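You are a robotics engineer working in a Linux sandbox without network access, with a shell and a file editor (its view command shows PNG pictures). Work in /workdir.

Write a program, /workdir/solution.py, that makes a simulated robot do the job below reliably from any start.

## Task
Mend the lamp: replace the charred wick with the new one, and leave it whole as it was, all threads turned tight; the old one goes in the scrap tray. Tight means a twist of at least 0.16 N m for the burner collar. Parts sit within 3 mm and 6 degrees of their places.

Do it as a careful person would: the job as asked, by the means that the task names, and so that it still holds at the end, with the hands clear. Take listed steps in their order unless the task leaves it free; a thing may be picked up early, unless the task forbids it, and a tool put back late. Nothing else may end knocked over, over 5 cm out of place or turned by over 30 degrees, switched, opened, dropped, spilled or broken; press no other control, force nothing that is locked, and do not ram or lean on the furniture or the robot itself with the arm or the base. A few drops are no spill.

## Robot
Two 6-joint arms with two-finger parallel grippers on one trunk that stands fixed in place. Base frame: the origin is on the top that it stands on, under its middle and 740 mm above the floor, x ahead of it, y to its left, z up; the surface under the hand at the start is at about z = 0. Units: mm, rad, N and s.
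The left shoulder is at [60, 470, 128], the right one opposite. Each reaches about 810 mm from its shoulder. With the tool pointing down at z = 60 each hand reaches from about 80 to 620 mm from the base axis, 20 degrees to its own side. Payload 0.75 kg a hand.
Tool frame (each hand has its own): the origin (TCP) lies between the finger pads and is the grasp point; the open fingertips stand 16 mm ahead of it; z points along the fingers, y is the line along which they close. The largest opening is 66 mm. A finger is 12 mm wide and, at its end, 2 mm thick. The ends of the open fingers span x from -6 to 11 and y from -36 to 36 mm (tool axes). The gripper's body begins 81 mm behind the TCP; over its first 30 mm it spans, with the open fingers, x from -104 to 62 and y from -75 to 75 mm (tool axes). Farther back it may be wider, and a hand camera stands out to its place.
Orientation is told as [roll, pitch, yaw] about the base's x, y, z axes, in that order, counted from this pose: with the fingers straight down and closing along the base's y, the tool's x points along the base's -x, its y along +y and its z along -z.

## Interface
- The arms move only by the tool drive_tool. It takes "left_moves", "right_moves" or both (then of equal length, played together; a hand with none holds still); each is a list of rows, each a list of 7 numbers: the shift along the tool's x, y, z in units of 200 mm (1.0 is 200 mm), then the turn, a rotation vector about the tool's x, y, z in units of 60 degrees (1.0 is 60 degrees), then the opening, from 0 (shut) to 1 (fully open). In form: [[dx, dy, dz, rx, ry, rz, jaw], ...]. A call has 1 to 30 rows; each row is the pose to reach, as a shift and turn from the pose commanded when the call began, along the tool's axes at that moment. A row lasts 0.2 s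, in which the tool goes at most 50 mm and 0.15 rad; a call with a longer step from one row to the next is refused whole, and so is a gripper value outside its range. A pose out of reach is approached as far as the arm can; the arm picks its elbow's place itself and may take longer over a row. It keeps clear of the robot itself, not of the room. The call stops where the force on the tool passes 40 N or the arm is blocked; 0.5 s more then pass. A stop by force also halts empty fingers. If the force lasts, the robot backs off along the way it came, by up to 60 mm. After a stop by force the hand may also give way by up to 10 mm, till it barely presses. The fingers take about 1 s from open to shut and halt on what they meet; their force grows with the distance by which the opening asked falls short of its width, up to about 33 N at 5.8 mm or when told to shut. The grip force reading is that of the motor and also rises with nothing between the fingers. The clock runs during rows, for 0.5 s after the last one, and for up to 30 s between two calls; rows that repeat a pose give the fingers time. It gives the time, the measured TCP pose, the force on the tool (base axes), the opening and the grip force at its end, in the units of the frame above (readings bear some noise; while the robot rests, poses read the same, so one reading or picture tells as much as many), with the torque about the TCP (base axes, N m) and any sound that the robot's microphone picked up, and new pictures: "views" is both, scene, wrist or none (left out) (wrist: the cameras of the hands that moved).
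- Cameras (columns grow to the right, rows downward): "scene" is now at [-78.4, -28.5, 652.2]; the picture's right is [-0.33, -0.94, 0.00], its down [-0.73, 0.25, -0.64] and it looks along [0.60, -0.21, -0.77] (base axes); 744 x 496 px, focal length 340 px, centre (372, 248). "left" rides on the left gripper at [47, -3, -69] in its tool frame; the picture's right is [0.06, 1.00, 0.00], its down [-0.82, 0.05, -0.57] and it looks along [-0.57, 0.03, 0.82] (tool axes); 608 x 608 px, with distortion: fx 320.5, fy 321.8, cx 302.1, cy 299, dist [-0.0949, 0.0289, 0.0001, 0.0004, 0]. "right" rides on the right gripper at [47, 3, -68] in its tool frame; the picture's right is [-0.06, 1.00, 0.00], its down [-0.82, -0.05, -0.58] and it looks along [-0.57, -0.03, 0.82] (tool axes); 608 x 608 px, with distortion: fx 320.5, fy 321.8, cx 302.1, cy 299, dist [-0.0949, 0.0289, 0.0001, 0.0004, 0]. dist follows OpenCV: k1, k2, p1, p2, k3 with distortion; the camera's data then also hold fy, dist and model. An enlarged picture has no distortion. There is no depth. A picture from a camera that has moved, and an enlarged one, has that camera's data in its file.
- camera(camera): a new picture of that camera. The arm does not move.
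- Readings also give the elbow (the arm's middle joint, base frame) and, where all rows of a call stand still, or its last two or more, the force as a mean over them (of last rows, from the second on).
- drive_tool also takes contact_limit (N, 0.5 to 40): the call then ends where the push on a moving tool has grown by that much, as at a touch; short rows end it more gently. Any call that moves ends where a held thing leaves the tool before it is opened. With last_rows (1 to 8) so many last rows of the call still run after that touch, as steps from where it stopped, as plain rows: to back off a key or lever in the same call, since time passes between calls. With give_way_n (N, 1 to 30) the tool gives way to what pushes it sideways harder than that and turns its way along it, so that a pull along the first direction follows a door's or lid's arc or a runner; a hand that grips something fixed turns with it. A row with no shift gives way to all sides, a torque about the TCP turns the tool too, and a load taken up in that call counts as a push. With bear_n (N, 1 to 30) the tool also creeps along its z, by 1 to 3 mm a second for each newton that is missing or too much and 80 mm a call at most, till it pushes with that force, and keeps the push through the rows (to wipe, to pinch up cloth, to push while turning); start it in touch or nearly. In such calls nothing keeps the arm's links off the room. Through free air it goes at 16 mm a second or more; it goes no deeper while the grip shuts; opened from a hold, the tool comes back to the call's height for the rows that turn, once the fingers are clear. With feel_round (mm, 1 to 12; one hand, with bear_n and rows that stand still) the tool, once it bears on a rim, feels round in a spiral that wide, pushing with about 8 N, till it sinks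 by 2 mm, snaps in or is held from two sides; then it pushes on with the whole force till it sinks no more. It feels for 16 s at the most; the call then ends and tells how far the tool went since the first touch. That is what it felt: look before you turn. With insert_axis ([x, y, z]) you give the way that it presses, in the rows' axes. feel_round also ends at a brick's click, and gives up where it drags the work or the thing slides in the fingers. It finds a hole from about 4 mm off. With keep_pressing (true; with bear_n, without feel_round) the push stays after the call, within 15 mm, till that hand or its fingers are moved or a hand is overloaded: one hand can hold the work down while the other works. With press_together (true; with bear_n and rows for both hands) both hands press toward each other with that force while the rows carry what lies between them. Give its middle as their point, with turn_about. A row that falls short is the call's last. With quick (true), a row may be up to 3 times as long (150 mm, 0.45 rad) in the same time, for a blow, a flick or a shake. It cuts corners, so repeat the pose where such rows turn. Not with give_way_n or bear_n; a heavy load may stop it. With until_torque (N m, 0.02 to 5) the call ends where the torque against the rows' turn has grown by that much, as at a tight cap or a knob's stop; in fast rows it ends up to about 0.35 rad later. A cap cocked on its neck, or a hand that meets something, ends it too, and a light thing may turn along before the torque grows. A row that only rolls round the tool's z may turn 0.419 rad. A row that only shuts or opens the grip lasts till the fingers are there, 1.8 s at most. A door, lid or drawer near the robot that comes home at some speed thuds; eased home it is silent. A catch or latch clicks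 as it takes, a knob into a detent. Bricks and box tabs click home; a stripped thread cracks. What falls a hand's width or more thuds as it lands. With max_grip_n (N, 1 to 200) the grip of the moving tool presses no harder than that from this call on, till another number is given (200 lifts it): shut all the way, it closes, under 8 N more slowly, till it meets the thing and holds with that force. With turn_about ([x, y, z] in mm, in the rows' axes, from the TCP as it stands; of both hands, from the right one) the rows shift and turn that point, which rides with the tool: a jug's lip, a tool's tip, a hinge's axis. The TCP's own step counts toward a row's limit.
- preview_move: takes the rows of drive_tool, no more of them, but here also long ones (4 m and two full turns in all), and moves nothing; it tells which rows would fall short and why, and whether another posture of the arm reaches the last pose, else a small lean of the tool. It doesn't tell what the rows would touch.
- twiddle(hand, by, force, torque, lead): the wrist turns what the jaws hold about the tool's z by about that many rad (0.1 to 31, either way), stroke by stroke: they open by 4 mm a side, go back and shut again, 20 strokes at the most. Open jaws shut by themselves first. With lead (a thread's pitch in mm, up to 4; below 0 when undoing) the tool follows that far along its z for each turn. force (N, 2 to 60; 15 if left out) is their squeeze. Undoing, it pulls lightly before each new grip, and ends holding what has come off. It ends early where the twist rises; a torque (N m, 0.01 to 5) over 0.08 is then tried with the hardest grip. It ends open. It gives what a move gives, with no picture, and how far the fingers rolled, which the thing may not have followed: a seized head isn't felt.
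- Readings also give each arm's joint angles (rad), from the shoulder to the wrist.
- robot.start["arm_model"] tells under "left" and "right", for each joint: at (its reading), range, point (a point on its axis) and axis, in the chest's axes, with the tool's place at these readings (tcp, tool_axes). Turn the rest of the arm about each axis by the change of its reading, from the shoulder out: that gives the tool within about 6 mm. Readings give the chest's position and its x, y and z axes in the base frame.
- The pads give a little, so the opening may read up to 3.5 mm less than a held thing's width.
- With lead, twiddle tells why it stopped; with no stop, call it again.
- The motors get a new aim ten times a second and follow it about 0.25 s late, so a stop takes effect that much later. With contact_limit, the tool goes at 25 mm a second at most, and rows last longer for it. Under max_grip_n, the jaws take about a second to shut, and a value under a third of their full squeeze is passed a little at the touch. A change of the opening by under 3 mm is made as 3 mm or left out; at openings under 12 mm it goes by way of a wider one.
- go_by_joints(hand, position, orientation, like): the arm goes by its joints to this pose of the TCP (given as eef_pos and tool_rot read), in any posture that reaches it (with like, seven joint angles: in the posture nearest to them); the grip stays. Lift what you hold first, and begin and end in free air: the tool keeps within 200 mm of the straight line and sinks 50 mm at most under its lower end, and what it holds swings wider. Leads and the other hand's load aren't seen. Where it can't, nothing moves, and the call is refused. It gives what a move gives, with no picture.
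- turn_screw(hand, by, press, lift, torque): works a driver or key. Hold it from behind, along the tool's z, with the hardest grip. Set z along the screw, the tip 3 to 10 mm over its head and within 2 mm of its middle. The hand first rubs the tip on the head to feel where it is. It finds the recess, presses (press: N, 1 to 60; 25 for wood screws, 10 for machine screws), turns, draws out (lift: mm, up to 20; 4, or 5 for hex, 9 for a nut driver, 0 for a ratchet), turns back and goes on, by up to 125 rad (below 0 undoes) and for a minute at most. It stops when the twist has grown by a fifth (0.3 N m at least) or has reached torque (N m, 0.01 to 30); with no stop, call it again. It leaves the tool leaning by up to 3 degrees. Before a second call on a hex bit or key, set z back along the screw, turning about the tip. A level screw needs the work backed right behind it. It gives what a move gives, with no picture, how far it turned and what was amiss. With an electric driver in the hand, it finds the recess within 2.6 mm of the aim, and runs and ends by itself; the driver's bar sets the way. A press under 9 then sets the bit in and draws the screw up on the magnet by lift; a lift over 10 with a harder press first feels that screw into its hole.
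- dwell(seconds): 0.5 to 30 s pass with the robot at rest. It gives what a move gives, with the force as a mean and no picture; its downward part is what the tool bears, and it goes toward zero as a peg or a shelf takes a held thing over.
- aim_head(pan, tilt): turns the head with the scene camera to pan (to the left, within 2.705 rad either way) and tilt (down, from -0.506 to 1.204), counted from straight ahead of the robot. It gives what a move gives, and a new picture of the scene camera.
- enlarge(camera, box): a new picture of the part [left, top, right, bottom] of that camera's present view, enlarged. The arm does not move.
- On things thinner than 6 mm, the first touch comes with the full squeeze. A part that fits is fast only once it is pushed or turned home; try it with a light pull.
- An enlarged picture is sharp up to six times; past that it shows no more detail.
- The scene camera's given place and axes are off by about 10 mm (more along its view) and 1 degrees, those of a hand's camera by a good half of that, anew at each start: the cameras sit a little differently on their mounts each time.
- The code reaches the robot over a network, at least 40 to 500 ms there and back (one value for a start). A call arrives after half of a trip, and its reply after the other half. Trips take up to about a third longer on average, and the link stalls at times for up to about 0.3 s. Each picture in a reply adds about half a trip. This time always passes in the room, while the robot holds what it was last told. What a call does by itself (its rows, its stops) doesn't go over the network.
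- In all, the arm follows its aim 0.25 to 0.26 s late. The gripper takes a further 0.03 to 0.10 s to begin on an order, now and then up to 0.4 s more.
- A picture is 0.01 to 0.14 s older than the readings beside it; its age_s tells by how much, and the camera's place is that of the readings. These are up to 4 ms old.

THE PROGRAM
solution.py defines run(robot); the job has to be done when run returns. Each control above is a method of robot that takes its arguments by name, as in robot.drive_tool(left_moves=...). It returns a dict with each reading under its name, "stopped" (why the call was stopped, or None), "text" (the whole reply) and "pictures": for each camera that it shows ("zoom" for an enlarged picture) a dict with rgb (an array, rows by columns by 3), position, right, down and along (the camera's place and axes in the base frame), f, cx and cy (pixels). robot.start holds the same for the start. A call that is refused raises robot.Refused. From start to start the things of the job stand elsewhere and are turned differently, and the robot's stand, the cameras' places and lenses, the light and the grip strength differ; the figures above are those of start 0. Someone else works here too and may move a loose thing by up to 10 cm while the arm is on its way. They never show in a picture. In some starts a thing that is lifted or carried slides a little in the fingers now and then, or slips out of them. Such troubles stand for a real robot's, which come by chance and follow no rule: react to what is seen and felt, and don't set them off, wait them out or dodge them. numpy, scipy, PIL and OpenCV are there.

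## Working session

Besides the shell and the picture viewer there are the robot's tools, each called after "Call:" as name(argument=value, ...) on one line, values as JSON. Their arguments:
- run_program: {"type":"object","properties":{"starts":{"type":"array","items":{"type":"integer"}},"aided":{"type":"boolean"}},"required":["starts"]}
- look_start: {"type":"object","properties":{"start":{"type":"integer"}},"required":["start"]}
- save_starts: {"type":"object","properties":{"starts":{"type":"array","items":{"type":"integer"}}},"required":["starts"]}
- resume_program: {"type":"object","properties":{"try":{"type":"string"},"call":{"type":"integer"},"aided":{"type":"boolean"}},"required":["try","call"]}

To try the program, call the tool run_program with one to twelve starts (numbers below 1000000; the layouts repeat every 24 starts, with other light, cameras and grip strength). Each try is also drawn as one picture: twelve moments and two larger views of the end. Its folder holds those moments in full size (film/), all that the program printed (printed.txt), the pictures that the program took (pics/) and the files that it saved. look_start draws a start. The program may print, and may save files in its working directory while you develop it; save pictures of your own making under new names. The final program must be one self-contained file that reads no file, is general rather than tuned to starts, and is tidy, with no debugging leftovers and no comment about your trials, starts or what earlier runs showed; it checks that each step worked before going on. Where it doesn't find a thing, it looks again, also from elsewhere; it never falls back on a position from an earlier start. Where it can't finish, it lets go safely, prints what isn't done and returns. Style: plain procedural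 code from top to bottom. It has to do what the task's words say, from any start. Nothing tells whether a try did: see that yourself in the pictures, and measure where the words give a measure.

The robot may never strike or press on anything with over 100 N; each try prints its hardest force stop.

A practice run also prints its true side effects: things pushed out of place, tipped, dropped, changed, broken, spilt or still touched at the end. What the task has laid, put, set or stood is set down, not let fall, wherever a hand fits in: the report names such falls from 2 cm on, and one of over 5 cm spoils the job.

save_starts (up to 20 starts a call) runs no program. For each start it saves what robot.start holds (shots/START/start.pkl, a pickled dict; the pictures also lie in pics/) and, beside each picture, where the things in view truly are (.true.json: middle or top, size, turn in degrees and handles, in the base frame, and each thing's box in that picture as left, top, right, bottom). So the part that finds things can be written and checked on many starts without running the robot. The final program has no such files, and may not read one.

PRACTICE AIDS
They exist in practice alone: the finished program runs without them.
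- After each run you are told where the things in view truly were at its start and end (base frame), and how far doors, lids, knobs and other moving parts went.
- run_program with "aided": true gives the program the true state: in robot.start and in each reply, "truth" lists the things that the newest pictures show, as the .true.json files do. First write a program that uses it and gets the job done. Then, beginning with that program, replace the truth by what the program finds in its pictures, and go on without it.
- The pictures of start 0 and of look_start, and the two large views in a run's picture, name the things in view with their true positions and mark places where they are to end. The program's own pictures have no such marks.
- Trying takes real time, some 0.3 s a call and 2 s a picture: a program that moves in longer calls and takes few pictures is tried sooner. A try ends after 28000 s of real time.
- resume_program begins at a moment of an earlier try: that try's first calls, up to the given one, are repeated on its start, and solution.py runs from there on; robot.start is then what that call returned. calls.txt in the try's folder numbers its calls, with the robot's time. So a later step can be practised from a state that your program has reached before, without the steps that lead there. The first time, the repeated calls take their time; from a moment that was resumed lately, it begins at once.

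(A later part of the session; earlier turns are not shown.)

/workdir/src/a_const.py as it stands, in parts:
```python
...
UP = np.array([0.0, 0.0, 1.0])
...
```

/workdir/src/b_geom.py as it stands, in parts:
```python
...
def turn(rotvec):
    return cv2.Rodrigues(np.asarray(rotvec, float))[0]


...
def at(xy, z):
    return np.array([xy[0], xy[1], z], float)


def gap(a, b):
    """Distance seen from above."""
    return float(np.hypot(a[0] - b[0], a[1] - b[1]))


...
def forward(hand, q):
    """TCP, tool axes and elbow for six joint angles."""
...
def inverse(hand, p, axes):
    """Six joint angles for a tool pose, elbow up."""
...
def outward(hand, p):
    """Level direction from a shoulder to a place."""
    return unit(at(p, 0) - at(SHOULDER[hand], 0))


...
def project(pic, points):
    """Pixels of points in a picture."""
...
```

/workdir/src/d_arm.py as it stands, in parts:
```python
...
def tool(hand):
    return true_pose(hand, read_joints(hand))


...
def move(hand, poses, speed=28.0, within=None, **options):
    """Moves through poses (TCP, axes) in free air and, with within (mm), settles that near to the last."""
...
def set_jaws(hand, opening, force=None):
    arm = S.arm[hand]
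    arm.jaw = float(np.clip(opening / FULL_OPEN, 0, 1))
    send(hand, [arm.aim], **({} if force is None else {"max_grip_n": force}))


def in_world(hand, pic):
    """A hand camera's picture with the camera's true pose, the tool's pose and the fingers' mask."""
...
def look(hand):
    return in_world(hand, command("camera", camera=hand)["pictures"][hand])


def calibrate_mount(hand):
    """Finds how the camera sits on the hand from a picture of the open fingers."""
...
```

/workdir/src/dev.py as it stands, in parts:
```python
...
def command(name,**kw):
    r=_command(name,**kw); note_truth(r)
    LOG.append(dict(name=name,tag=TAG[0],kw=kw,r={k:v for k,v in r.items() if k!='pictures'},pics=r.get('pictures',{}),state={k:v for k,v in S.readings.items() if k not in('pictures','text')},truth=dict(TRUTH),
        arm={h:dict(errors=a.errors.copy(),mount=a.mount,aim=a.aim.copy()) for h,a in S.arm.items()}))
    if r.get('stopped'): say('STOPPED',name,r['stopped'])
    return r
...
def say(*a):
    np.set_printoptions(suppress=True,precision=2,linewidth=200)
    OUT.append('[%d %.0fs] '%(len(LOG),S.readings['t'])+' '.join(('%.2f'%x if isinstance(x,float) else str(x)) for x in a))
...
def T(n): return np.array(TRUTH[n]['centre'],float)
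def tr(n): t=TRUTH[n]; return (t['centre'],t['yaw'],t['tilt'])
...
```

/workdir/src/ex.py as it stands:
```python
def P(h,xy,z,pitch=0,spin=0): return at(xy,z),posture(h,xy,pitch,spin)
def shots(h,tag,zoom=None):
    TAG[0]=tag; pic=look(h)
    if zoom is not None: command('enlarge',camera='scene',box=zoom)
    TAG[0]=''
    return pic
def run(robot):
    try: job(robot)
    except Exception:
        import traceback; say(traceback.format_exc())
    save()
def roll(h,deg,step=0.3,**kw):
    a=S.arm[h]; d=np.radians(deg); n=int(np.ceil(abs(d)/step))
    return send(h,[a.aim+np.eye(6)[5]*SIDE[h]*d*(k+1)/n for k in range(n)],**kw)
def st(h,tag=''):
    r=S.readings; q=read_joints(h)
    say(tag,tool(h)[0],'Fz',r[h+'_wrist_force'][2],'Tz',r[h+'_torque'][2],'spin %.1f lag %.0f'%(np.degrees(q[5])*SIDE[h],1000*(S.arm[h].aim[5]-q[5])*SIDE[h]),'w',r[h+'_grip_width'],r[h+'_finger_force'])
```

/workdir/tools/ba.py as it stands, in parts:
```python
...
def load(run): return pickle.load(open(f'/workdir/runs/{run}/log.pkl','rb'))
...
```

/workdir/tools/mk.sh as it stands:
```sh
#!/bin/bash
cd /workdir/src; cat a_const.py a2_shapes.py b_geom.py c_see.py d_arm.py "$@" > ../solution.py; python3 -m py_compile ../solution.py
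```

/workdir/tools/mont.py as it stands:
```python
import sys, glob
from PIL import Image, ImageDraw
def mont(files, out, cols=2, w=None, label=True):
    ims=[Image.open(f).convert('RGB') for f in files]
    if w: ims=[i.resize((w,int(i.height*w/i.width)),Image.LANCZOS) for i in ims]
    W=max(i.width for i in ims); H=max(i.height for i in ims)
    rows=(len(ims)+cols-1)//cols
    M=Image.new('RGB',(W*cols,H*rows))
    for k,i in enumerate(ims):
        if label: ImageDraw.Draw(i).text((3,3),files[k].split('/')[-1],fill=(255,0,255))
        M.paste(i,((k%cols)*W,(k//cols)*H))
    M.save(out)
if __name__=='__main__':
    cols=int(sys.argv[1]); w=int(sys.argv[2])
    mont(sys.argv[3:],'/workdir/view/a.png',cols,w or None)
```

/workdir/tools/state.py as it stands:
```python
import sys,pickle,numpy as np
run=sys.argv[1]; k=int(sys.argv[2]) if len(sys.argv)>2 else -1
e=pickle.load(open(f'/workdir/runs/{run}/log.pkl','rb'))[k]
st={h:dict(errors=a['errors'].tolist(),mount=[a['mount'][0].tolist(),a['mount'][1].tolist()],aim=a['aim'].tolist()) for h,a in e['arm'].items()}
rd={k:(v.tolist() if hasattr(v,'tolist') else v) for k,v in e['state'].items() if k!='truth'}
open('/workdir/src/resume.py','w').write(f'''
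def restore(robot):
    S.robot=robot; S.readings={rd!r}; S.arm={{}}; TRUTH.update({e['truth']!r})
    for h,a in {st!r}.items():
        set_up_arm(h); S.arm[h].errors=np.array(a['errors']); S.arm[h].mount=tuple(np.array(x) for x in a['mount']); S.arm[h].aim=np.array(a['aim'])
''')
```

Call:
resume_program(try="007_start1", call=138, aided=true)

```text
start 1: the program ran to its end; ended at 337 s after 103 calls; force stops 0; side effects: lamp collar is still touched; picture: runs/009_start1/film.png
truly, at the start (base frame, mm): oil lamp base middle [238.0, 98.0, 71.0], turned -91.0 degrees; new wick middle [168.0, -67.0, 28.0], turned -29.0 degrees; flame spreader middle [238.0, 98.0, 142.0], turned -91.0 degrees; chimney gallery middle [238.0, 98.0, 111.0], turned -91.0 degrees; glass chimney middle [238.0, 98.0, 178.0], turned -91.0 degrees; burner collar middle [238.0, 98.0, 108.0], turned -91.0 degrees; charred wick middle [238.0, 98.0, 113.0], turned -91.0 degrees; scrap tray top [349.0, -234.0, 4.0], turned -94.0 degrees; spreader block middle [350.0, 220.0, 12.0], turned -90.0 degrees; scrap tray middle [349.0, -234.0, 15.0], turned -94.0 degrees; lamp leaflet middle [578.0, 92.0, 133.0], turned -81.0 degrees
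truly, at the end (base frame, mm): oil lamp base middle [238.0, 98.0, 71.0], turned -91.0 degrees; new wick middle [168.0, -67.0, 28.0], turned -29.0 degrees; flame spreader middle [350.0, 220.0, 25.0], turned -68.0 degrees; chimney gallery middle [216.0, 271.0, 12.0], turned -79.0 degrees; glass chimney middle [59.0, 201.0, 75.0], turned -117.0 degrees; burner collar middle [240.0, 97.0, 117.0], turned -110.0 degrees; charred wick middle [239.0, 98.0, 113.0], turned -92.0 degrees; scrap tray top [349.0, -234.0, 4.0], turned -94.0 degrees; spreader block middle [350.0, 220.0, 12.0], turned -90.0 degrees; lamp leaflet middle [578.0, 92.0, 133.0], turned -81.0 degrees; scrap tray middle [349.0, -234.0, 15.0], turned -94.0 degrees
```

```bash
cd /workdir; cat runs/009_start1/say.txt | cut -c1-200
```

```text
[12 208s] gripped [237.45  97.06 105.48] Fz 3.20 Tz -0.02 spin 91.2 lag -3 w 53.80 13.30
[13 209s]  [237.29  97.37 105.51] Fz -0.50 Tz -0.12 spin 91.1 lag -18 w 53.80 13.20
[14 210s]  [237.55  96.84 106.07] Fz 0.10 Tz -0.26 spin 90.9 lag -33 w 53.80 13.70
[15 211s]  [237.55  96.84 106.07] Fz 1.20 Tz -0.27 spin 89.9 lag -32 w 53.80 12.70
[16 212s]  [237.53  96.87 105.24] Fz 1.70 Tz -0.24 spin 88.9 lag -33 w 53.80 13.80
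[17 213s]  [237.53  96.87 105.24] Fz 2.60 Tz -0.25 spin 87.9 lag -32 w 53.80 13.50
[18 214s]  [237.53  96.87 105.24] Fz 2.70 Tz -0.23 spin 86.6 lag -27 w 53.80 13.60
[19 215s]  [237.53  96.87 105.24] Fz 1.60 Tz -0.25 spin 85.5 lag -25 w 53.80 13.50
[20 216s]  [237.53  96.87 105.24] Fz 1.60 Tz -0.20 spin 84.4 lag -24 w 53.80 12.70
[21 217s]  [237.53  96.87 105.24] Fz 0.00 Tz -0.20 spin 83.2 lag -20 w 53.60 13.10
[22 218s]  [237.53  96.87 105.24] Fz 1.50 Tz -0.05 spin 81.5 lag -7 w 53.50 11.70
[23 219s]  [238.19  97.41 105.25] Fz 2.00 Tz -0.10 spin 80.8 lag -13 w 53.00 15.30
[24 220s]  [238.13  97.38 105.24] Fz 4.90 Tz -0.04 spin 79.3 lag -4 w 52.80 14.30
[25 221s]  [238.13  97.38 105.24] Fz 1.80 Tz -0.14 spin 79.0 lag -17 w 52.70 14.60
[26 222s]  [238.13  97.38 105.24] Fz -0.20 Tz -0.13 spin 77.6 lag -9 w 52.60 13.80
[27 222s] ([238.0, 98.0, 108.0], -91.0, 0) ([238.0, 98.0, 71.0], -91.0, 0)
[28 226s]  [237.53  96.87 105.24] Fz 4.80 Tz -0.05 spin -88.5 lag -7 w 52.40 12.80
[29 226s] ([238.0, 98.0, 109.0], 68.0, 0) ([238.0, 98.0, 71.0], -91.0, 0)
[30 227s] pull [237.87  97.41 105.59] Fz -0.30 Tz -0.02 spin -88.6 lag -3 w 52.30 12.50
[31 227s] ([238.0, 98.0, 109.0], 68.0, 0) ([238.0, 98.0, 71.0], -91.0, 0)
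[36 237s] grip [240.86  98.63 102.77] Fz 0.10 Tz -0.01 spin 91.6 lag -2 w 52.00 12.40
[37 240s] rolled [234.7   96.14 102.77] Fz 1.20 Tz -0.07 spin -87.7 lag -13 w 52.00 12.60
[38 241s] pull [234.77  95.97 102.68] Fz -3.00 Tz -0.08 spin -88.3 lag -9 w 52.00 13.10
[39 241s] ([238.0, 98.0, 110.0], -111.0, 0) ([238.0, 98.0, 71.0], -91.0, 0)
[46 253s] grip [239.34  98.08 103.5 ] Fz 0.40 Tz -0.05 spin 91.3 lag 6 w 52.00 13.10
[47 256s] rolled [236.2   96.53 104.33] Fz 4.30 Tz -0.10 spin -87.7 lag -12 w 52.00 12.80
[48 257s] pull [236.37  97.05 104.33] Fz -11.90 Tz 0.03 spin -88.0 lag -12 w 52.00 12.90
[49 257s] ([238.0, 98.0, 110.0], 69.0, 0) ([238.0, 98.0, 71.0], -91.0, 0)
[57 269s] grip [238.85  97.78 104.09] Fz 2.40 Tz 0.00 spin 91.3 lag 8 w 52.00 12.50
[58 272s] rolled [236.85  96.99 104.12] Fz 6.30 Tz -0.05 spin -87.9 lag -7 w 52.00 12.90
[59 273s] pull [236.92  96.86 104.66] Fz -3.10 Tz -0.03 spin -88.4 lag -5 w 52.00 13.20
[60 273s] ([238.0, 98.0, 111.0], -110.0, 0) ([238.0, 98.0, 71.0], -91.0, 0)
[68 285s] grip [238.24  97.59 105.59] Fz 0.60 Tz -0.02 spin 91.2 lag 0 w 52.00 12.90
[69 288s] rolled [236.35  96.47 106.72] Fz 2.20 Tz -0.07 spin -88.4 lag -7 w 52.00 12.80
[70 289s] pull [237.44  96.99 106.72] Fz -12.60 Tz 0.03 spin -88.5 lag -4 w 52.00 13.10
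[71 289s] ([238.0, 98.0, 112.0], 69.0, 0) ([238.0, 98.0, 71.0], -91.0, 0)
[79 300s] grip [236.28  96.91 108.65] Fz 0.90 Tz 0.01 spin 90.8 lag 6 w 52.00 13.10
[80 303s] rolled [238.8   97.89 109.22] Fz 2.50 Tz -0.06 spin -88.2 lag -11 w 52.00 12.80
[81 305s] pull [238.71  98.07 109.22] Fz -10.90 Tz -0.09 spin -88.4 lag -7 w 52.00 12.70
[82 305s] ([238.0, 98.0, 113.0], -111.0, 0) ([238.0, 98.0, 71.0], -91.0, 0)
[89 315s] grip [238.55  97.82 108.63] Fz -0.90 Tz 0.02 spin 91.1 lag 8 w 52.00 13.00
[90 318s] rolled [236.42  97.38 108.82] Fz -0.30 Tz 0.04 spin -88.1 lag -5 w 52.00 13.40
[91 320s] pull [237.    97.04 109.79] Fz 0.30 Tz 0.00 spin -88.9 lag 4 w 52.00 13.20
[92 320s] ([239.0, 98.0, 114.0], 70.0, 0) ([238.0, 98.0, 71.0], -91.0, 0)
[100 332s] grip [237.35  97.46 108.06] Fz 0.20 Tz -0.02 spin 91.1 lag 5 w 52.00 12.90
[101 335s] rolled [237.05  96.76 107.54] Fz -1.30 Tz 0.01 spin -88.2 lag -7 w 52.00 12.60
[102 336s] pull [239.    96.6  111.77] Fz -6.20 Tz -0.07 spin -88.5 lag -6 w 52.00 13.00
[103 336s] ([240.0, 97.0, 117.0], -110.0, 0) ([238.0, 98.0, 71.0], -91.0, 0)
```

```bash
cd /workdir
python3 - <<'E'
import sys; sys.path.insert(0,'tools')
import pickle,numpy as np
np.set_printoptions(suppress=True,precision=4)
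L=pickle.load(open('runs/007_start1/log.pkl','rb'))
e=L[-1]; print(e['kw']); p=e['pics']['zoom']; print({k:(v.shape if k=='rgb' else v) for k,v in p.items()})
d=pickle.load(open('shots/1/start.pkl','rb'))['pictures']['scene']; print({k:(v.shape if k=='rgb' else v) for k,v in d.items()})
import glob
for r in ('004_start3','005_start0'):
  L=pickle.load(open(f'runs/{r}/log.pkl','rb'))
  for i,e in enumerate(L):
    if 'zoom' in e.get('pics',{}) and e['kw'].get('camera')!='scene':
        print(r,e['kw'],{k:(v.shape if k=='rgb' else v) for k,v in e['pics']['zoom'].items()}); print([{k:(v.shape if k=='rgb' else v) for k,v in p.items()} for p in L[i-1]['pics'].values()]); break
E
tail -2 runs/009_start1/calls.txt
```

```text
{'camera': 'scene', 'box': [236, 195, 386, 295]}
{'position': array([-84.6,  -3.9, 639.7]), 'right': array([-0.0519, -0.9987,  0.    ]), 'down': array([-0.8566,  0.0445, -0.5141]), 'along': array([ 0.5134, -0.0267, -0.8578]), 'f': 1541.9, 'cx': 674.6, 'cy': 262.9, 'age_s': 0.025, 'rgb': (496, 744, 3)}
{'position': array([-84.7,  -3.9, 639.7]), 'right': array([-0.0521, -0.9986,  0.    ]), 'down': array([-0.8566,  0.0447, -0.5141]), 'along': array([ 0.5134, -0.0268, -0.8578]), 'f': 310.9, 'cx': 372.0, 'cy': 248.0, 'age_s': 0.036, 'rgb': (496, 744, 3)}
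240 336.2 s drive_tool
241 336.5 s cameraTraceback (most recent call last):
  File "<stdin>", line 9, in <module>
FileNotFoundError: [Errno 2] No such file or directory: 'runs/004_start3/log.pkl'
```

```bash
cd /workdir; python3 tools/state.py 009_start1; cat >> src/ex.py <<'E'
def zoom(h,pic,P,r,tag):
    u=project(pic,P); half=max(51,r*pic['f']/np.linalg.norm(P-pic['position'])*1.25)
    u=np.clip(u,half,607-half)
    TAG[0]=tag; z=command('enlarge',camera=h,box=[int(u[0]-half),int(u[1]-half),int(u[0]+half),int(u[1]+half)]); TAG[0]=''
    return in_world(h,z['pictures']['zoom'])
def views(h,Pt,r,tag,specs,safe=230):
    u=outward(h,Pt)
    for d,dz,pt,sp in specs:
        w=turn(-UP*np.radians(sp))@u
        p=Pt-w*d+UP*dz
        now=tool(h)
        if gap(now[0],p)>110: move(h,[(at(now[0],safe),now[1]),P(h,p,safe,pt,sp)])
        move(h,[P(h,p,p[2],pt,sp)])
        TAG[0]='wide '+tag; pic=look(h); zoom(h,pic,Pt,r,tag)
E
cat > src/e6.py <<'E'
def job(robot):
    restore(robot); h='left'; L=np.array([238.5,97.7,0]); CO=np.array([400,360.,0]); WI=np.array([290,380.,0])
    move(h,[P(h,L,165,0,-90)],speed=4); shots(h,'lift collar'); say(tr('burner collar'),tr('charred wick'),tr('oil lamp base'),tool(h)[0])
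    dz=tool(h)[0][2]-(T('burner collar')[2]-23)
    move(h,[P(h,L,200,0,0)]); shots(h,'held collar')
    say('mount right',calibrate_mount('right'))
    move(h,[P(h,CO,200),P(h,CO,dz+10)],within=.7); move(h,[P(h,CO,dz-2)],speed=3); set_jaws(h,66); move(h,[P(h,CO,90)],speed=10); shots(h,'parked collar'); say(tr('burner collar'))
    views(h,at(CO,23),36,'collar',[(-20,60,0,0),(50,55,0,0),(90,15,20,0)])
    views(h,at(L,113),36,'old wick seated',[(-20,60,0,0),(50,55,0,0),(100,0,15,0)])
    move(h,[P(h,L-outward(h,L)*100,180),P(h,L,180)],within=.6); set_jaws(h,45); move(h,[P(h,L,138)],speed=5,within=.5); set_jaws(h,0,8); st(h,'wick'); shots(h,'grip wick')
    for z in (142,146,150): move(h,[P(h,L,z)],speed=3,learn=False); st(h)
    move(h,[P(h,L,210)],speed=4); shots(h,'lift wick'); st(h); say(tr('charred wick'),tr('oil lamp base'))
    dz=tool(h)[0][2]-(T('charred wick')[2]-27.5)
    move(h,[P(h,WI,210),P(h,WI,dz+10)],within=.7); move(h,[P(h,WI,dz-2)],speed=3); set_jaws(h,66); move(h,[P(h,WI,100)],speed=10); shots(h,'parked wick'); say(tr('charred wick'))
    views(h,at(L,113),36,'tube',[(-20,60,0,0),(50,55,0,0),(100,0,15,0)])
    views(h,T('new wick'),32,'new wick',[(-20,65,0,0),(30,60,10,0),(60,20,30,0)])
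    views(h,T('chimney gallery'),34,'gallery',[(-20,60,0,0),(50,55,0,0),(70,25,20,-60)])
    views(h,at(T('spreader block'),33),42,'spreader in block',[(-20,60,0,0),(50,55,0,0),(70,15,20,60)])
    views(h,T('glass chimney'),85,'chimney',[(0,130,0,0),(70,110,0,-30)],260)
    move(h,[(at(tool(h)[0],240),tool(h)[1]),P(h,T('spreader block'),200)])
E
tools/mk.sh dev.py resume.py ex.py e6.py
```

```text
(no output)
```

Call:
resume_program(try="009_start1", call=241, aided=true)

```text
start 1: the program ran to its end; ended at 504 s after 106 calls; force stops 0; side effects: none; picture: runs/010_start1/film.png
truly, at the start (base frame, mm): oil lamp base middle [238.0, 98.0, 71.0], turned -91.0 degrees; new wick middle [168.0, -67.0, 28.0], turned -29.0 degrees; flame spreader middle [238.0, 98.0, 142.0], turned -91.0 degrees; chimney gallery middle [238.0, 98.0, 111.0], turned -91.0 degrees; glass chimney middle [238.0, 98.0, 178.0], turned -91.0 degrees; burner collar middle [238.0, 98.0, 108.0], turned -91.0 degrees; charred wick middle [238.0, 98.0, 113.0], turned -91.0 degrees; scrap tray top [349.0, -234.0, 4.0], turned -94.0 degrees; spreader block middle [350.0, 220.0, 12.0], turned -90.0 degrees; scrap tray middle [349.0, -234.0, 15.0], turned -94.0 degrees; lamp leaflet middle [578.0, 92.0, 133.0], turned -81.0 degrees
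truly, at the end (base frame, mm): oil lamp base middle [238.0, 98.0, 71.0], turned -91.0 degrees; new wick middle [168.0, -67.0, 28.0], turned -29.0 degrees; flame spreader middle [350.0, 220.0, 25.0], turned -68.0 degrees; chimney gallery middle [216.0, 271.0, 12.0], turned -79.0 degrees; glass chimney middle [59.0, 201.0, 75.0], turned -117.0 degrees; burner collar middle [293.0, 396.0, 23.0], turned -66.0 degrees; charred wick middle [239.0, 98.0, 113.0], turned -94.0 degrees; scrap tray top [349.0, -234.0, 4.0], turned -94.0 degrees; spreader block middle [350.0, 220.0, 12.0], turned -90.0 degrees; lamp leaflet middle [578.0, 92.0, 133.0], turned -81.0 degrees; scrap tray middle [349.0, -234.0, 15.0], turned -94.0 degrees
```

```bash
cd /workdir; cat runs/010_start1/say.txt | cut -c1-200; ls runs/010_start1/pics | grep png | tr '\n' ' '
```

```text
[2 341s] ([238.0, 98.0, 113.0], -109.0, 0) ([238.0, 97.0, 113.0], -94.0, 0) ([238.0, 98.0, 71.0], -91.0, 0) [239.29  98.57 162.36]
[5 347s] mount right 0.68
[14 362s] ([238.0, 98.0, 113.0], -109.0, 0)
[43 400s] wick [237.36  96.56 137.43] Fz -0.60 Tz 0.00 spin 1.0 lag 1 w 29.80 6.50
[45 402s]  [237.43  96.41 139.76] Fz -5.80 Tz 0.01 spin 1.1 lag 3 w 29.80 6.60
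[46 404s]  [238.24  96.64 142.97] Fz -6.60 Tz -0.01 spin 1.3 lag -0 w 29.80 7.30
[47 406s]  [238.52  97.   147.14] Fz -6.30 Tz 0.00 spin 1.3 lag -0 w 29.80 6.30
[49 411s]  [239.35  97.19 207.9 ] Fz -6.10 Tz 0.01 spin 1.3 lag -0 w 29.80 6.80
[49 411s] ([239.0, 98.0, 113.0], -94.0, 0) ([238.0, 98.0, 71.0], -91.0, 0)
[58 426s] ([239.0, 98.0, 113.0], -94.0, 0)
279_left.png 281_left.png 284_left.png 285_right.png 294_left.png 296_left.png 297_zoom.png 300_left.png 301_zoom.png 303_left.png 304_zoom.png 307_left.png 308_zoom.png 310_left.png 311_zoom.png 313_left.png 314_zoom.png 326_left.png 332_left.png 341_left.png 345_left.png 346_zoom.png 348_left.png 349_zoom.png 351_left.png 352_zoom.png 355_left.png 356_zoom.png 358_left.png 359_zoom.png 361_left.png 362_zoom.png 366_left.png 367_zoom.png 369_left.png 370_zoom.png 372_left.png 373_zoom.png 376_left.png 377_zoom.png 379_left.png 380_zoom.png 383_left.png 384_zoom.png 387_left.png 388_zoom.png 390_left.png 391_zoom.png 
```

View /workdir/runs/010_start1/film.png

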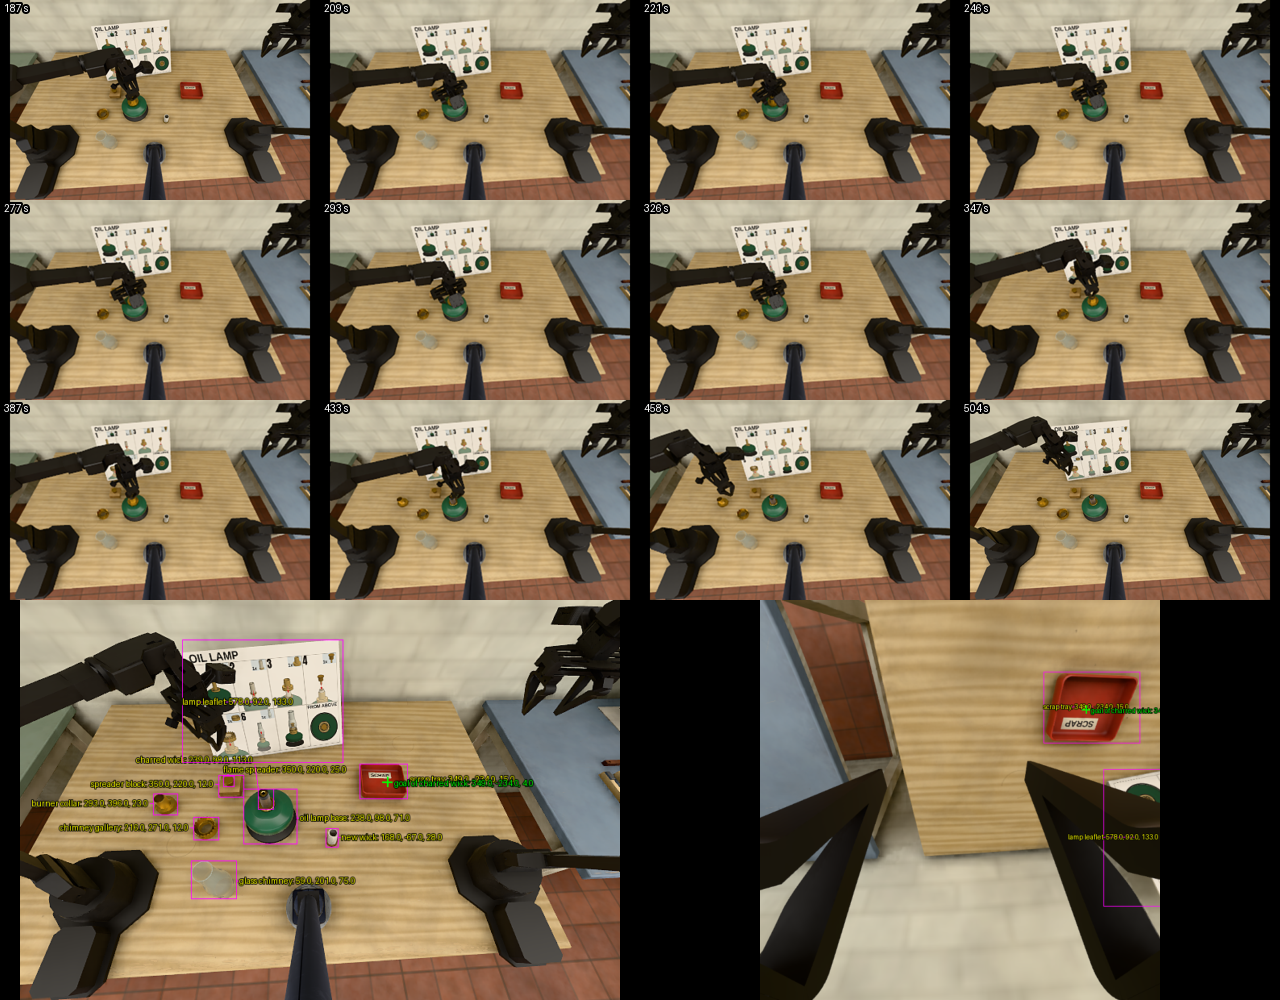

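```bash
cd /workdir; sed -i 's/aim=a.aim.copy())/aim=a.aim.copy(),jaw=a.jaw)/' src/dev.py; sed -i "s/aim=a\['aim'\].tolist())/aim=a['aim'].tolist(),jaw=a.get('jaw',1.0))/; s/S.arm\[h\].aim=np.array(a\['aim'\])/S.arm[h].aim=np.array(a['aim']); S.arm[h].jaw=a['jaw']/" tools/state.py; python3 tools/state.py 010_start1; tail -1 runs/010_start1/calls.txt
cat > src/e7.py <<'E'
def job(robot):
    restore(robot); h='left'; L=np.array([238.5,97.7,0]); CO=np.array([293,396.,0]); WI=np.array([400,360.,0])
    views(h,at(CO,23),36,'collar',[(-20,60,0,0),(50,55,0,0),(60,25,20,90)])
    move(h,[P(h,CO,200),P(h,L,180)],within=.6); set_jaws(h,45); move(h,[P(h,L,138)],speed=5,within=.5); set_jaws(h,0,8); st(h,'wick'); shots(h,'grip wick')
    for z in (142,146,150): move(h,[P(h,L,z)],speed=3,learn=False); st(h)
    move(h,[P(h,L,210)],speed=4); shots(h,'lift wick'); st(h); say(tr('charred wick'),tr('oil lamp base'))
    dz=tool(h)[0][2]-(T('charred wick')[2]-27.5)
    move(h,[P(h,WI,210),P(h,WI,dz+10)],within=.7); move(h,[P(h,WI,dz-2)],speed=3); set_jaws(h,66); move(h,[P(h,WI,100)],speed=10); shots(h,'parked wick'); say(tr('charred wick'))
    views(h,at(WI,28),34,'old wick',[(-20,65,0,0),(50,55,0,0),(70,15,20,0)])
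    views(h,at(L,113),36,'tube',[(-20,60,0,0),(50,55,0,0),(100,0,15,0)])
    B=T('spreader block')
    move(h,[(at(tool(h)[0],200),tool(h)[1]),P(h,B,200),P(h,B,80)],within=.6); set_jaws(h,45); move(h,[P(h,B,46)],speed=5,within=.5); set_jaws(h,0,10); st(h,'spreader'); shots(h,'grip spreader')
    move(h,[P(h,B,80)],speed=4); X=np.array([300,0,230.]); move(h,[P(h,B,230),P(h,X,230,0,0)]); shots(h,'held spreader'); say(tr('flame spreader'),tool(h)[0])
    r='right'; u=outward(r,X)
    for d,z,pt in ((110,205,25),(100,235,5)):
        move(r,[P(r,X-u*220,300,10),P(r,X-u*d,z,pt)]); pic=look(r); zoom(r,pic,X-[0,0,25],40,'spreader held side')
    move(r,[P(r,X-u*220,300,10)])
E
tools/mk.sh dev.py resume.py ex.py e7.py; python3 tools/mont.py 5 384 $(ls runs/010_start1/pics/*zoom.png | tail -17)
```

```text
347 504.0 s drive_tool
```

Call:
resume_program(try="010_start1", call=347, aided=true)

```text
start 1: the program ran to its end; ended at 504 s after 1 calls; force stops 0; side effects: none; picture: runs/011_start1/film.png
truly, at the start (base frame, mm): oil lamp base middle [238.0, 98.0, 71.0], turned -91.0 degrees; new wick middle [168.0, -67.0, 28.0], turned -29.0 degrees; flame spreader middle [238.0, 98.0, 142.0], turned -91.0 degrees; chimney gallery middle [238.0, 98.0, 111.0], turned -91.0 degrees; glass chimney middle [238.0, 98.0, 178.0], turned -91.0 degrees; burner collar middle [238.0, 98.0, 108.0], turned -91.0 degrees; charred wick middle [238.0, 98.0, 113.0], turned -91.0 degrees; scrap tray top [349.0, -234.0, 4.0], turned -94.0 degrees; spreader block middle [350.0, 220.0, 12.0], turned -90.0 degrees; scrap tray middle [349.0, -234.0, 15.0], turned -94.0 degrees; lamp leaflet middle [578.0, 92.0, 133.0], turned -81.0 degrees
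truly, at the end (base frame, mm): oil lamp base middle [238.0, 98.0, 71.0], turned -91.0 degrees; new wick middle [168.0, -67.0, 28.0], turned -29.0 degrees; flame spreader middle [350.0, 220.0, 25.0], turned -68.0 degrees; chimney gallery middle [216.0, 271.0, 12.0], turned -79.0 degrees; glass chimney middle [59.0, 201.0, 75.0], turned -117.0 degrees; burner collar middle [293.0, 396.0, 23.0], turned -66.0 degrees; charred wick middle [239.0, 98.0, 113.0], turned -94.0 degrees; scrap tray top [349.0, -234.0, 4.0], turned -94.0 degrees; spreader block middle [350.0, 220.0, 12.0], turned -90.0 degrees; lamp leaflet middle [578.0, 92.0, 133.0], turned -81.0 degrees; scrap tray middle [349.0, -234.0, 15.0], turned -94.0 degrees
```

View /workdir/view/a.png

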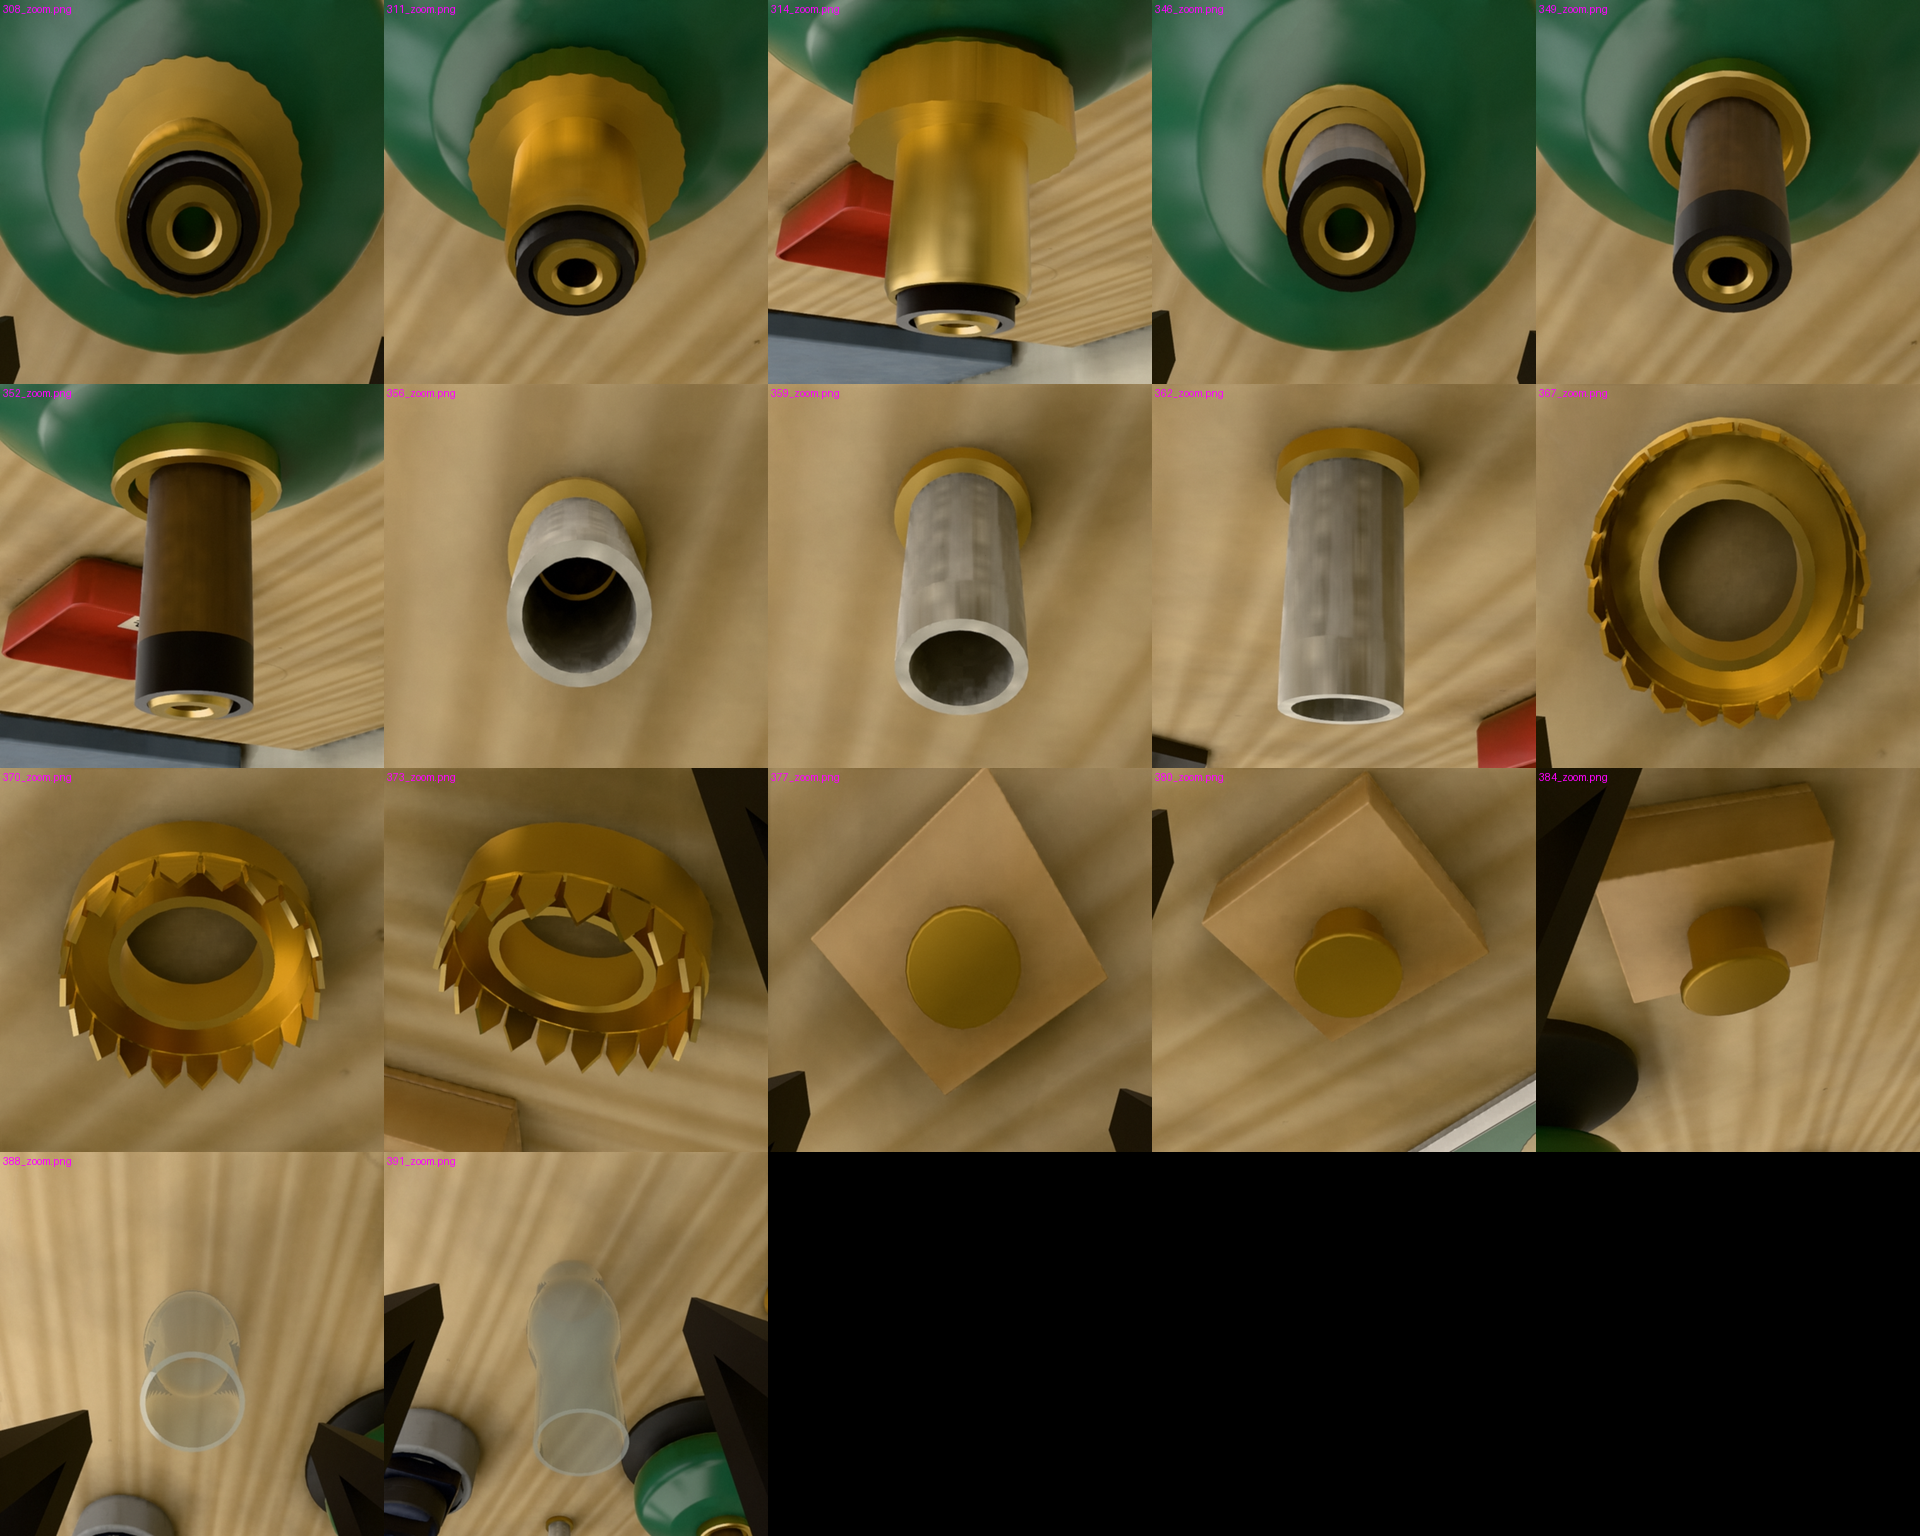

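```bash
cd /workdir; cat runs/011_start1/say.txt | cut -c1-300 | tail -20
```

```text
  File "solution.py", line 617, in views
    if gap(now[0],p)>110: move(h,[(at(now[0],safe),now[1]),P(h,p,safe,pt,sp)])
                          ~~~~^^^^^^^^^^^^^^^^^^^^^^^^^^^^^^^^^^^^^^^^^^^^^^^^
  File "solution.py", line 499, in move
    stopped = follow(hand, path, **options)
  File "solution.py", line 465, in follow
    stopped = send(hand, aims, **options)
  File "solution.py", line 444, in send
    reply = command("drive_tool", **{hand + "_moves": rows}, views="none", **options)
  File "solution.py", line 565, in command
    r=_command(name,**kw); note_truth(r)
  File "solution.py", line 391, in command
    reply = getattr(S.robot, name)(**arguments)
           ~~~~~~~~~~~~^^
Refused: row 1 steps farther than a row can; nothing moved
```

```bash
cd /workdir; python3 - <<'E'
s=open('tools/state.py').read()
s=s.replace("st={h:","""sys.path.insert(0,'/workdir'); import solution as Z
if e['name']=='drive_tool':
    for h in Z.HANDS:
        if h+'_moves' in e['kw']:
            r=np.array(e['kw'][h+'_moves'][-1]); p,R,_=Z.forward(h,e['arm'][h]['aim']); e['arm'][h]['aim']=Z.inverse(h,p+R@r[:3]*200,R@Z.turn(r[3:6]*np.radians(60)))
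st={h:""")
open('tools/state.py','w').write(s)
E
python3 tools/state.py 010_start1; tools/mk.sh dev.py resume.py ex.py e7.py
```

```text
(no output)
```

Call:
resume_program(try="010_start1", call=347, aided=true)

```text
start 1: the program ran to its end; ended at 633 s after 80 calls; force stops 0; side effects: lamp spreader is still touched; picture: runs/012_start1/film.png
truly, at the start (base frame, mm): oil lamp base middle [238.0, 98.0, 71.0], turned -91.0 degrees; new wick middle [168.0, -67.0, 28.0], turned -29.0 degrees; flame spreader middle [238.0, 98.0, 142.0], turned -91.0 degrees; chimney gallery middle [238.0, 98.0, 111.0], turned -91.0 degrees; glass chimney middle [238.0, 98.0, 178.0], turned -91.0 degrees; burner collar middle [238.0, 98.0, 108.0], turned -91.0 degrees; charred wick middle [238.0, 98.0, 113.0], turned -91.0 degrees; scrap tray top [349.0, -234.0, 4.0], turned -94.0 degrees; spreader block middle [350.0, 220.0, 12.0], turned -90.0 degrees; scrap tray middle [349.0, -234.0, 15.0], turned -94.0 degrees; lamp leaflet middle [578.0, 92.0, 133.0], turned -81.0 degrees
truly, at the end (base frame, mm): oil lamp base middle [238.0, 98.0, 71.0], turned -91.0 degrees; new wick middle [168.0, -67.0, 28.0], turned -29.0 degrees; flame spreader middle [298.0, 3.0, 204.0], turned -91.0 degrees; chimney gallery middle [216.0, 271.0, 12.0], turned -79.0 degrees; glass chimney middle [59.0, 201.0, 75.0], turned -117.0 degrees; burner collar middle [293.0, 396.0, 23.0], turned -66.0 degrees; charred wick middle [401.0, 359.0, 28.0], turned -48.0 degrees; scrap tray top [349.0, -234.0, 4.0], turned -94.0 degrees; scrap tray middle [349.0, -234.0, 15.0], turned -94.0 degrees; spreader block middle [351.0, 220.0, 12.0], turned -90.0 degrees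; lamp leaflet middle [578.0, 92.0, 133.0], turned -81.0 degrees
```

```bash
cd /workdir; cat runs/012_start1/say.txt | cut -c1-200; python3 tools/mont.py 4 480 $(ls runs/012_start1/pics/*zoom.png | tail -11); tail -1 runs/012_start1/calls.txt
```

```text
[23 545s] wick [237.55  97.69 136.85] Fz 0.40 Tz -0.01 spin 0.6 lag 2 w 24.00 6.00
[25 547s]  [238.71  97.53 143.85] Fz -4.50 Tz 0.05 spin 1.4 lag 2 w 24.00 6.00
[26 548s]  [238.03  97.08 145.91] Fz -1.30 Tz -0.03 spin 1.3 lag -9 w 24.00 5.50
[27 550s]  [238.16  96.8  151.38] Fz -5.70 Tz -0.02 spin 1.0 lag -2 w 24.00 5.70
[29 554s]  [237.86  98.39 212.22] Fz -4.00 Tz -0.01 spin 1.2 lag 5 w 24.00 5.80
[29 554s] ([238.0, 98.0, 188.0], -95.0, 0) ([238.0, 98.0, 71.0], -91.0, 0)
[38 571s] ([401.0, 359.0, 28.0], -48.0, 0)
[69 613s] spreader [351.37 220.1   48.45] Fz -0.30 Tz -0.03 spin 1.2 lag -5 w 27.80 8.40
[73 621s] ([298.0, 4.0, 204.0], -91.0, 1) [298.65   2.   227.71]
[79 632s] Traceback (most recent call last):
  File "solution.py", line 596, in run
    try: job(robot)
         ~~~^^^^^^^
  File "solution.py", line 636, in job
    move(r,[P(r,X-u*220,300,10)])
    ~~~~^^^^^^^^^^^^^^^^^^^^^^^^^
  File "solution.py", line 499, in move
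    stopped = follow(hand, path, **options)
  File "solution.py", line 465, in follow
    stopped = send(hand, aims, **options)
  File "solution.py", line 444, in send
    reply = command("drive_tool", **{hand + "_moves": rows}, views="none", **options)
  File "solution.py", line 565, in command
    r=_command(name,**kw); note_truth(r)
  File "solution.py", line 391, in command
    reply = getattr(S.robot, name)(**arguments)
           ~~~~~~~~~~~~^^
Refused: row 1 steps farther than a row can; nothing moved

426 632.1 s enlarge
```

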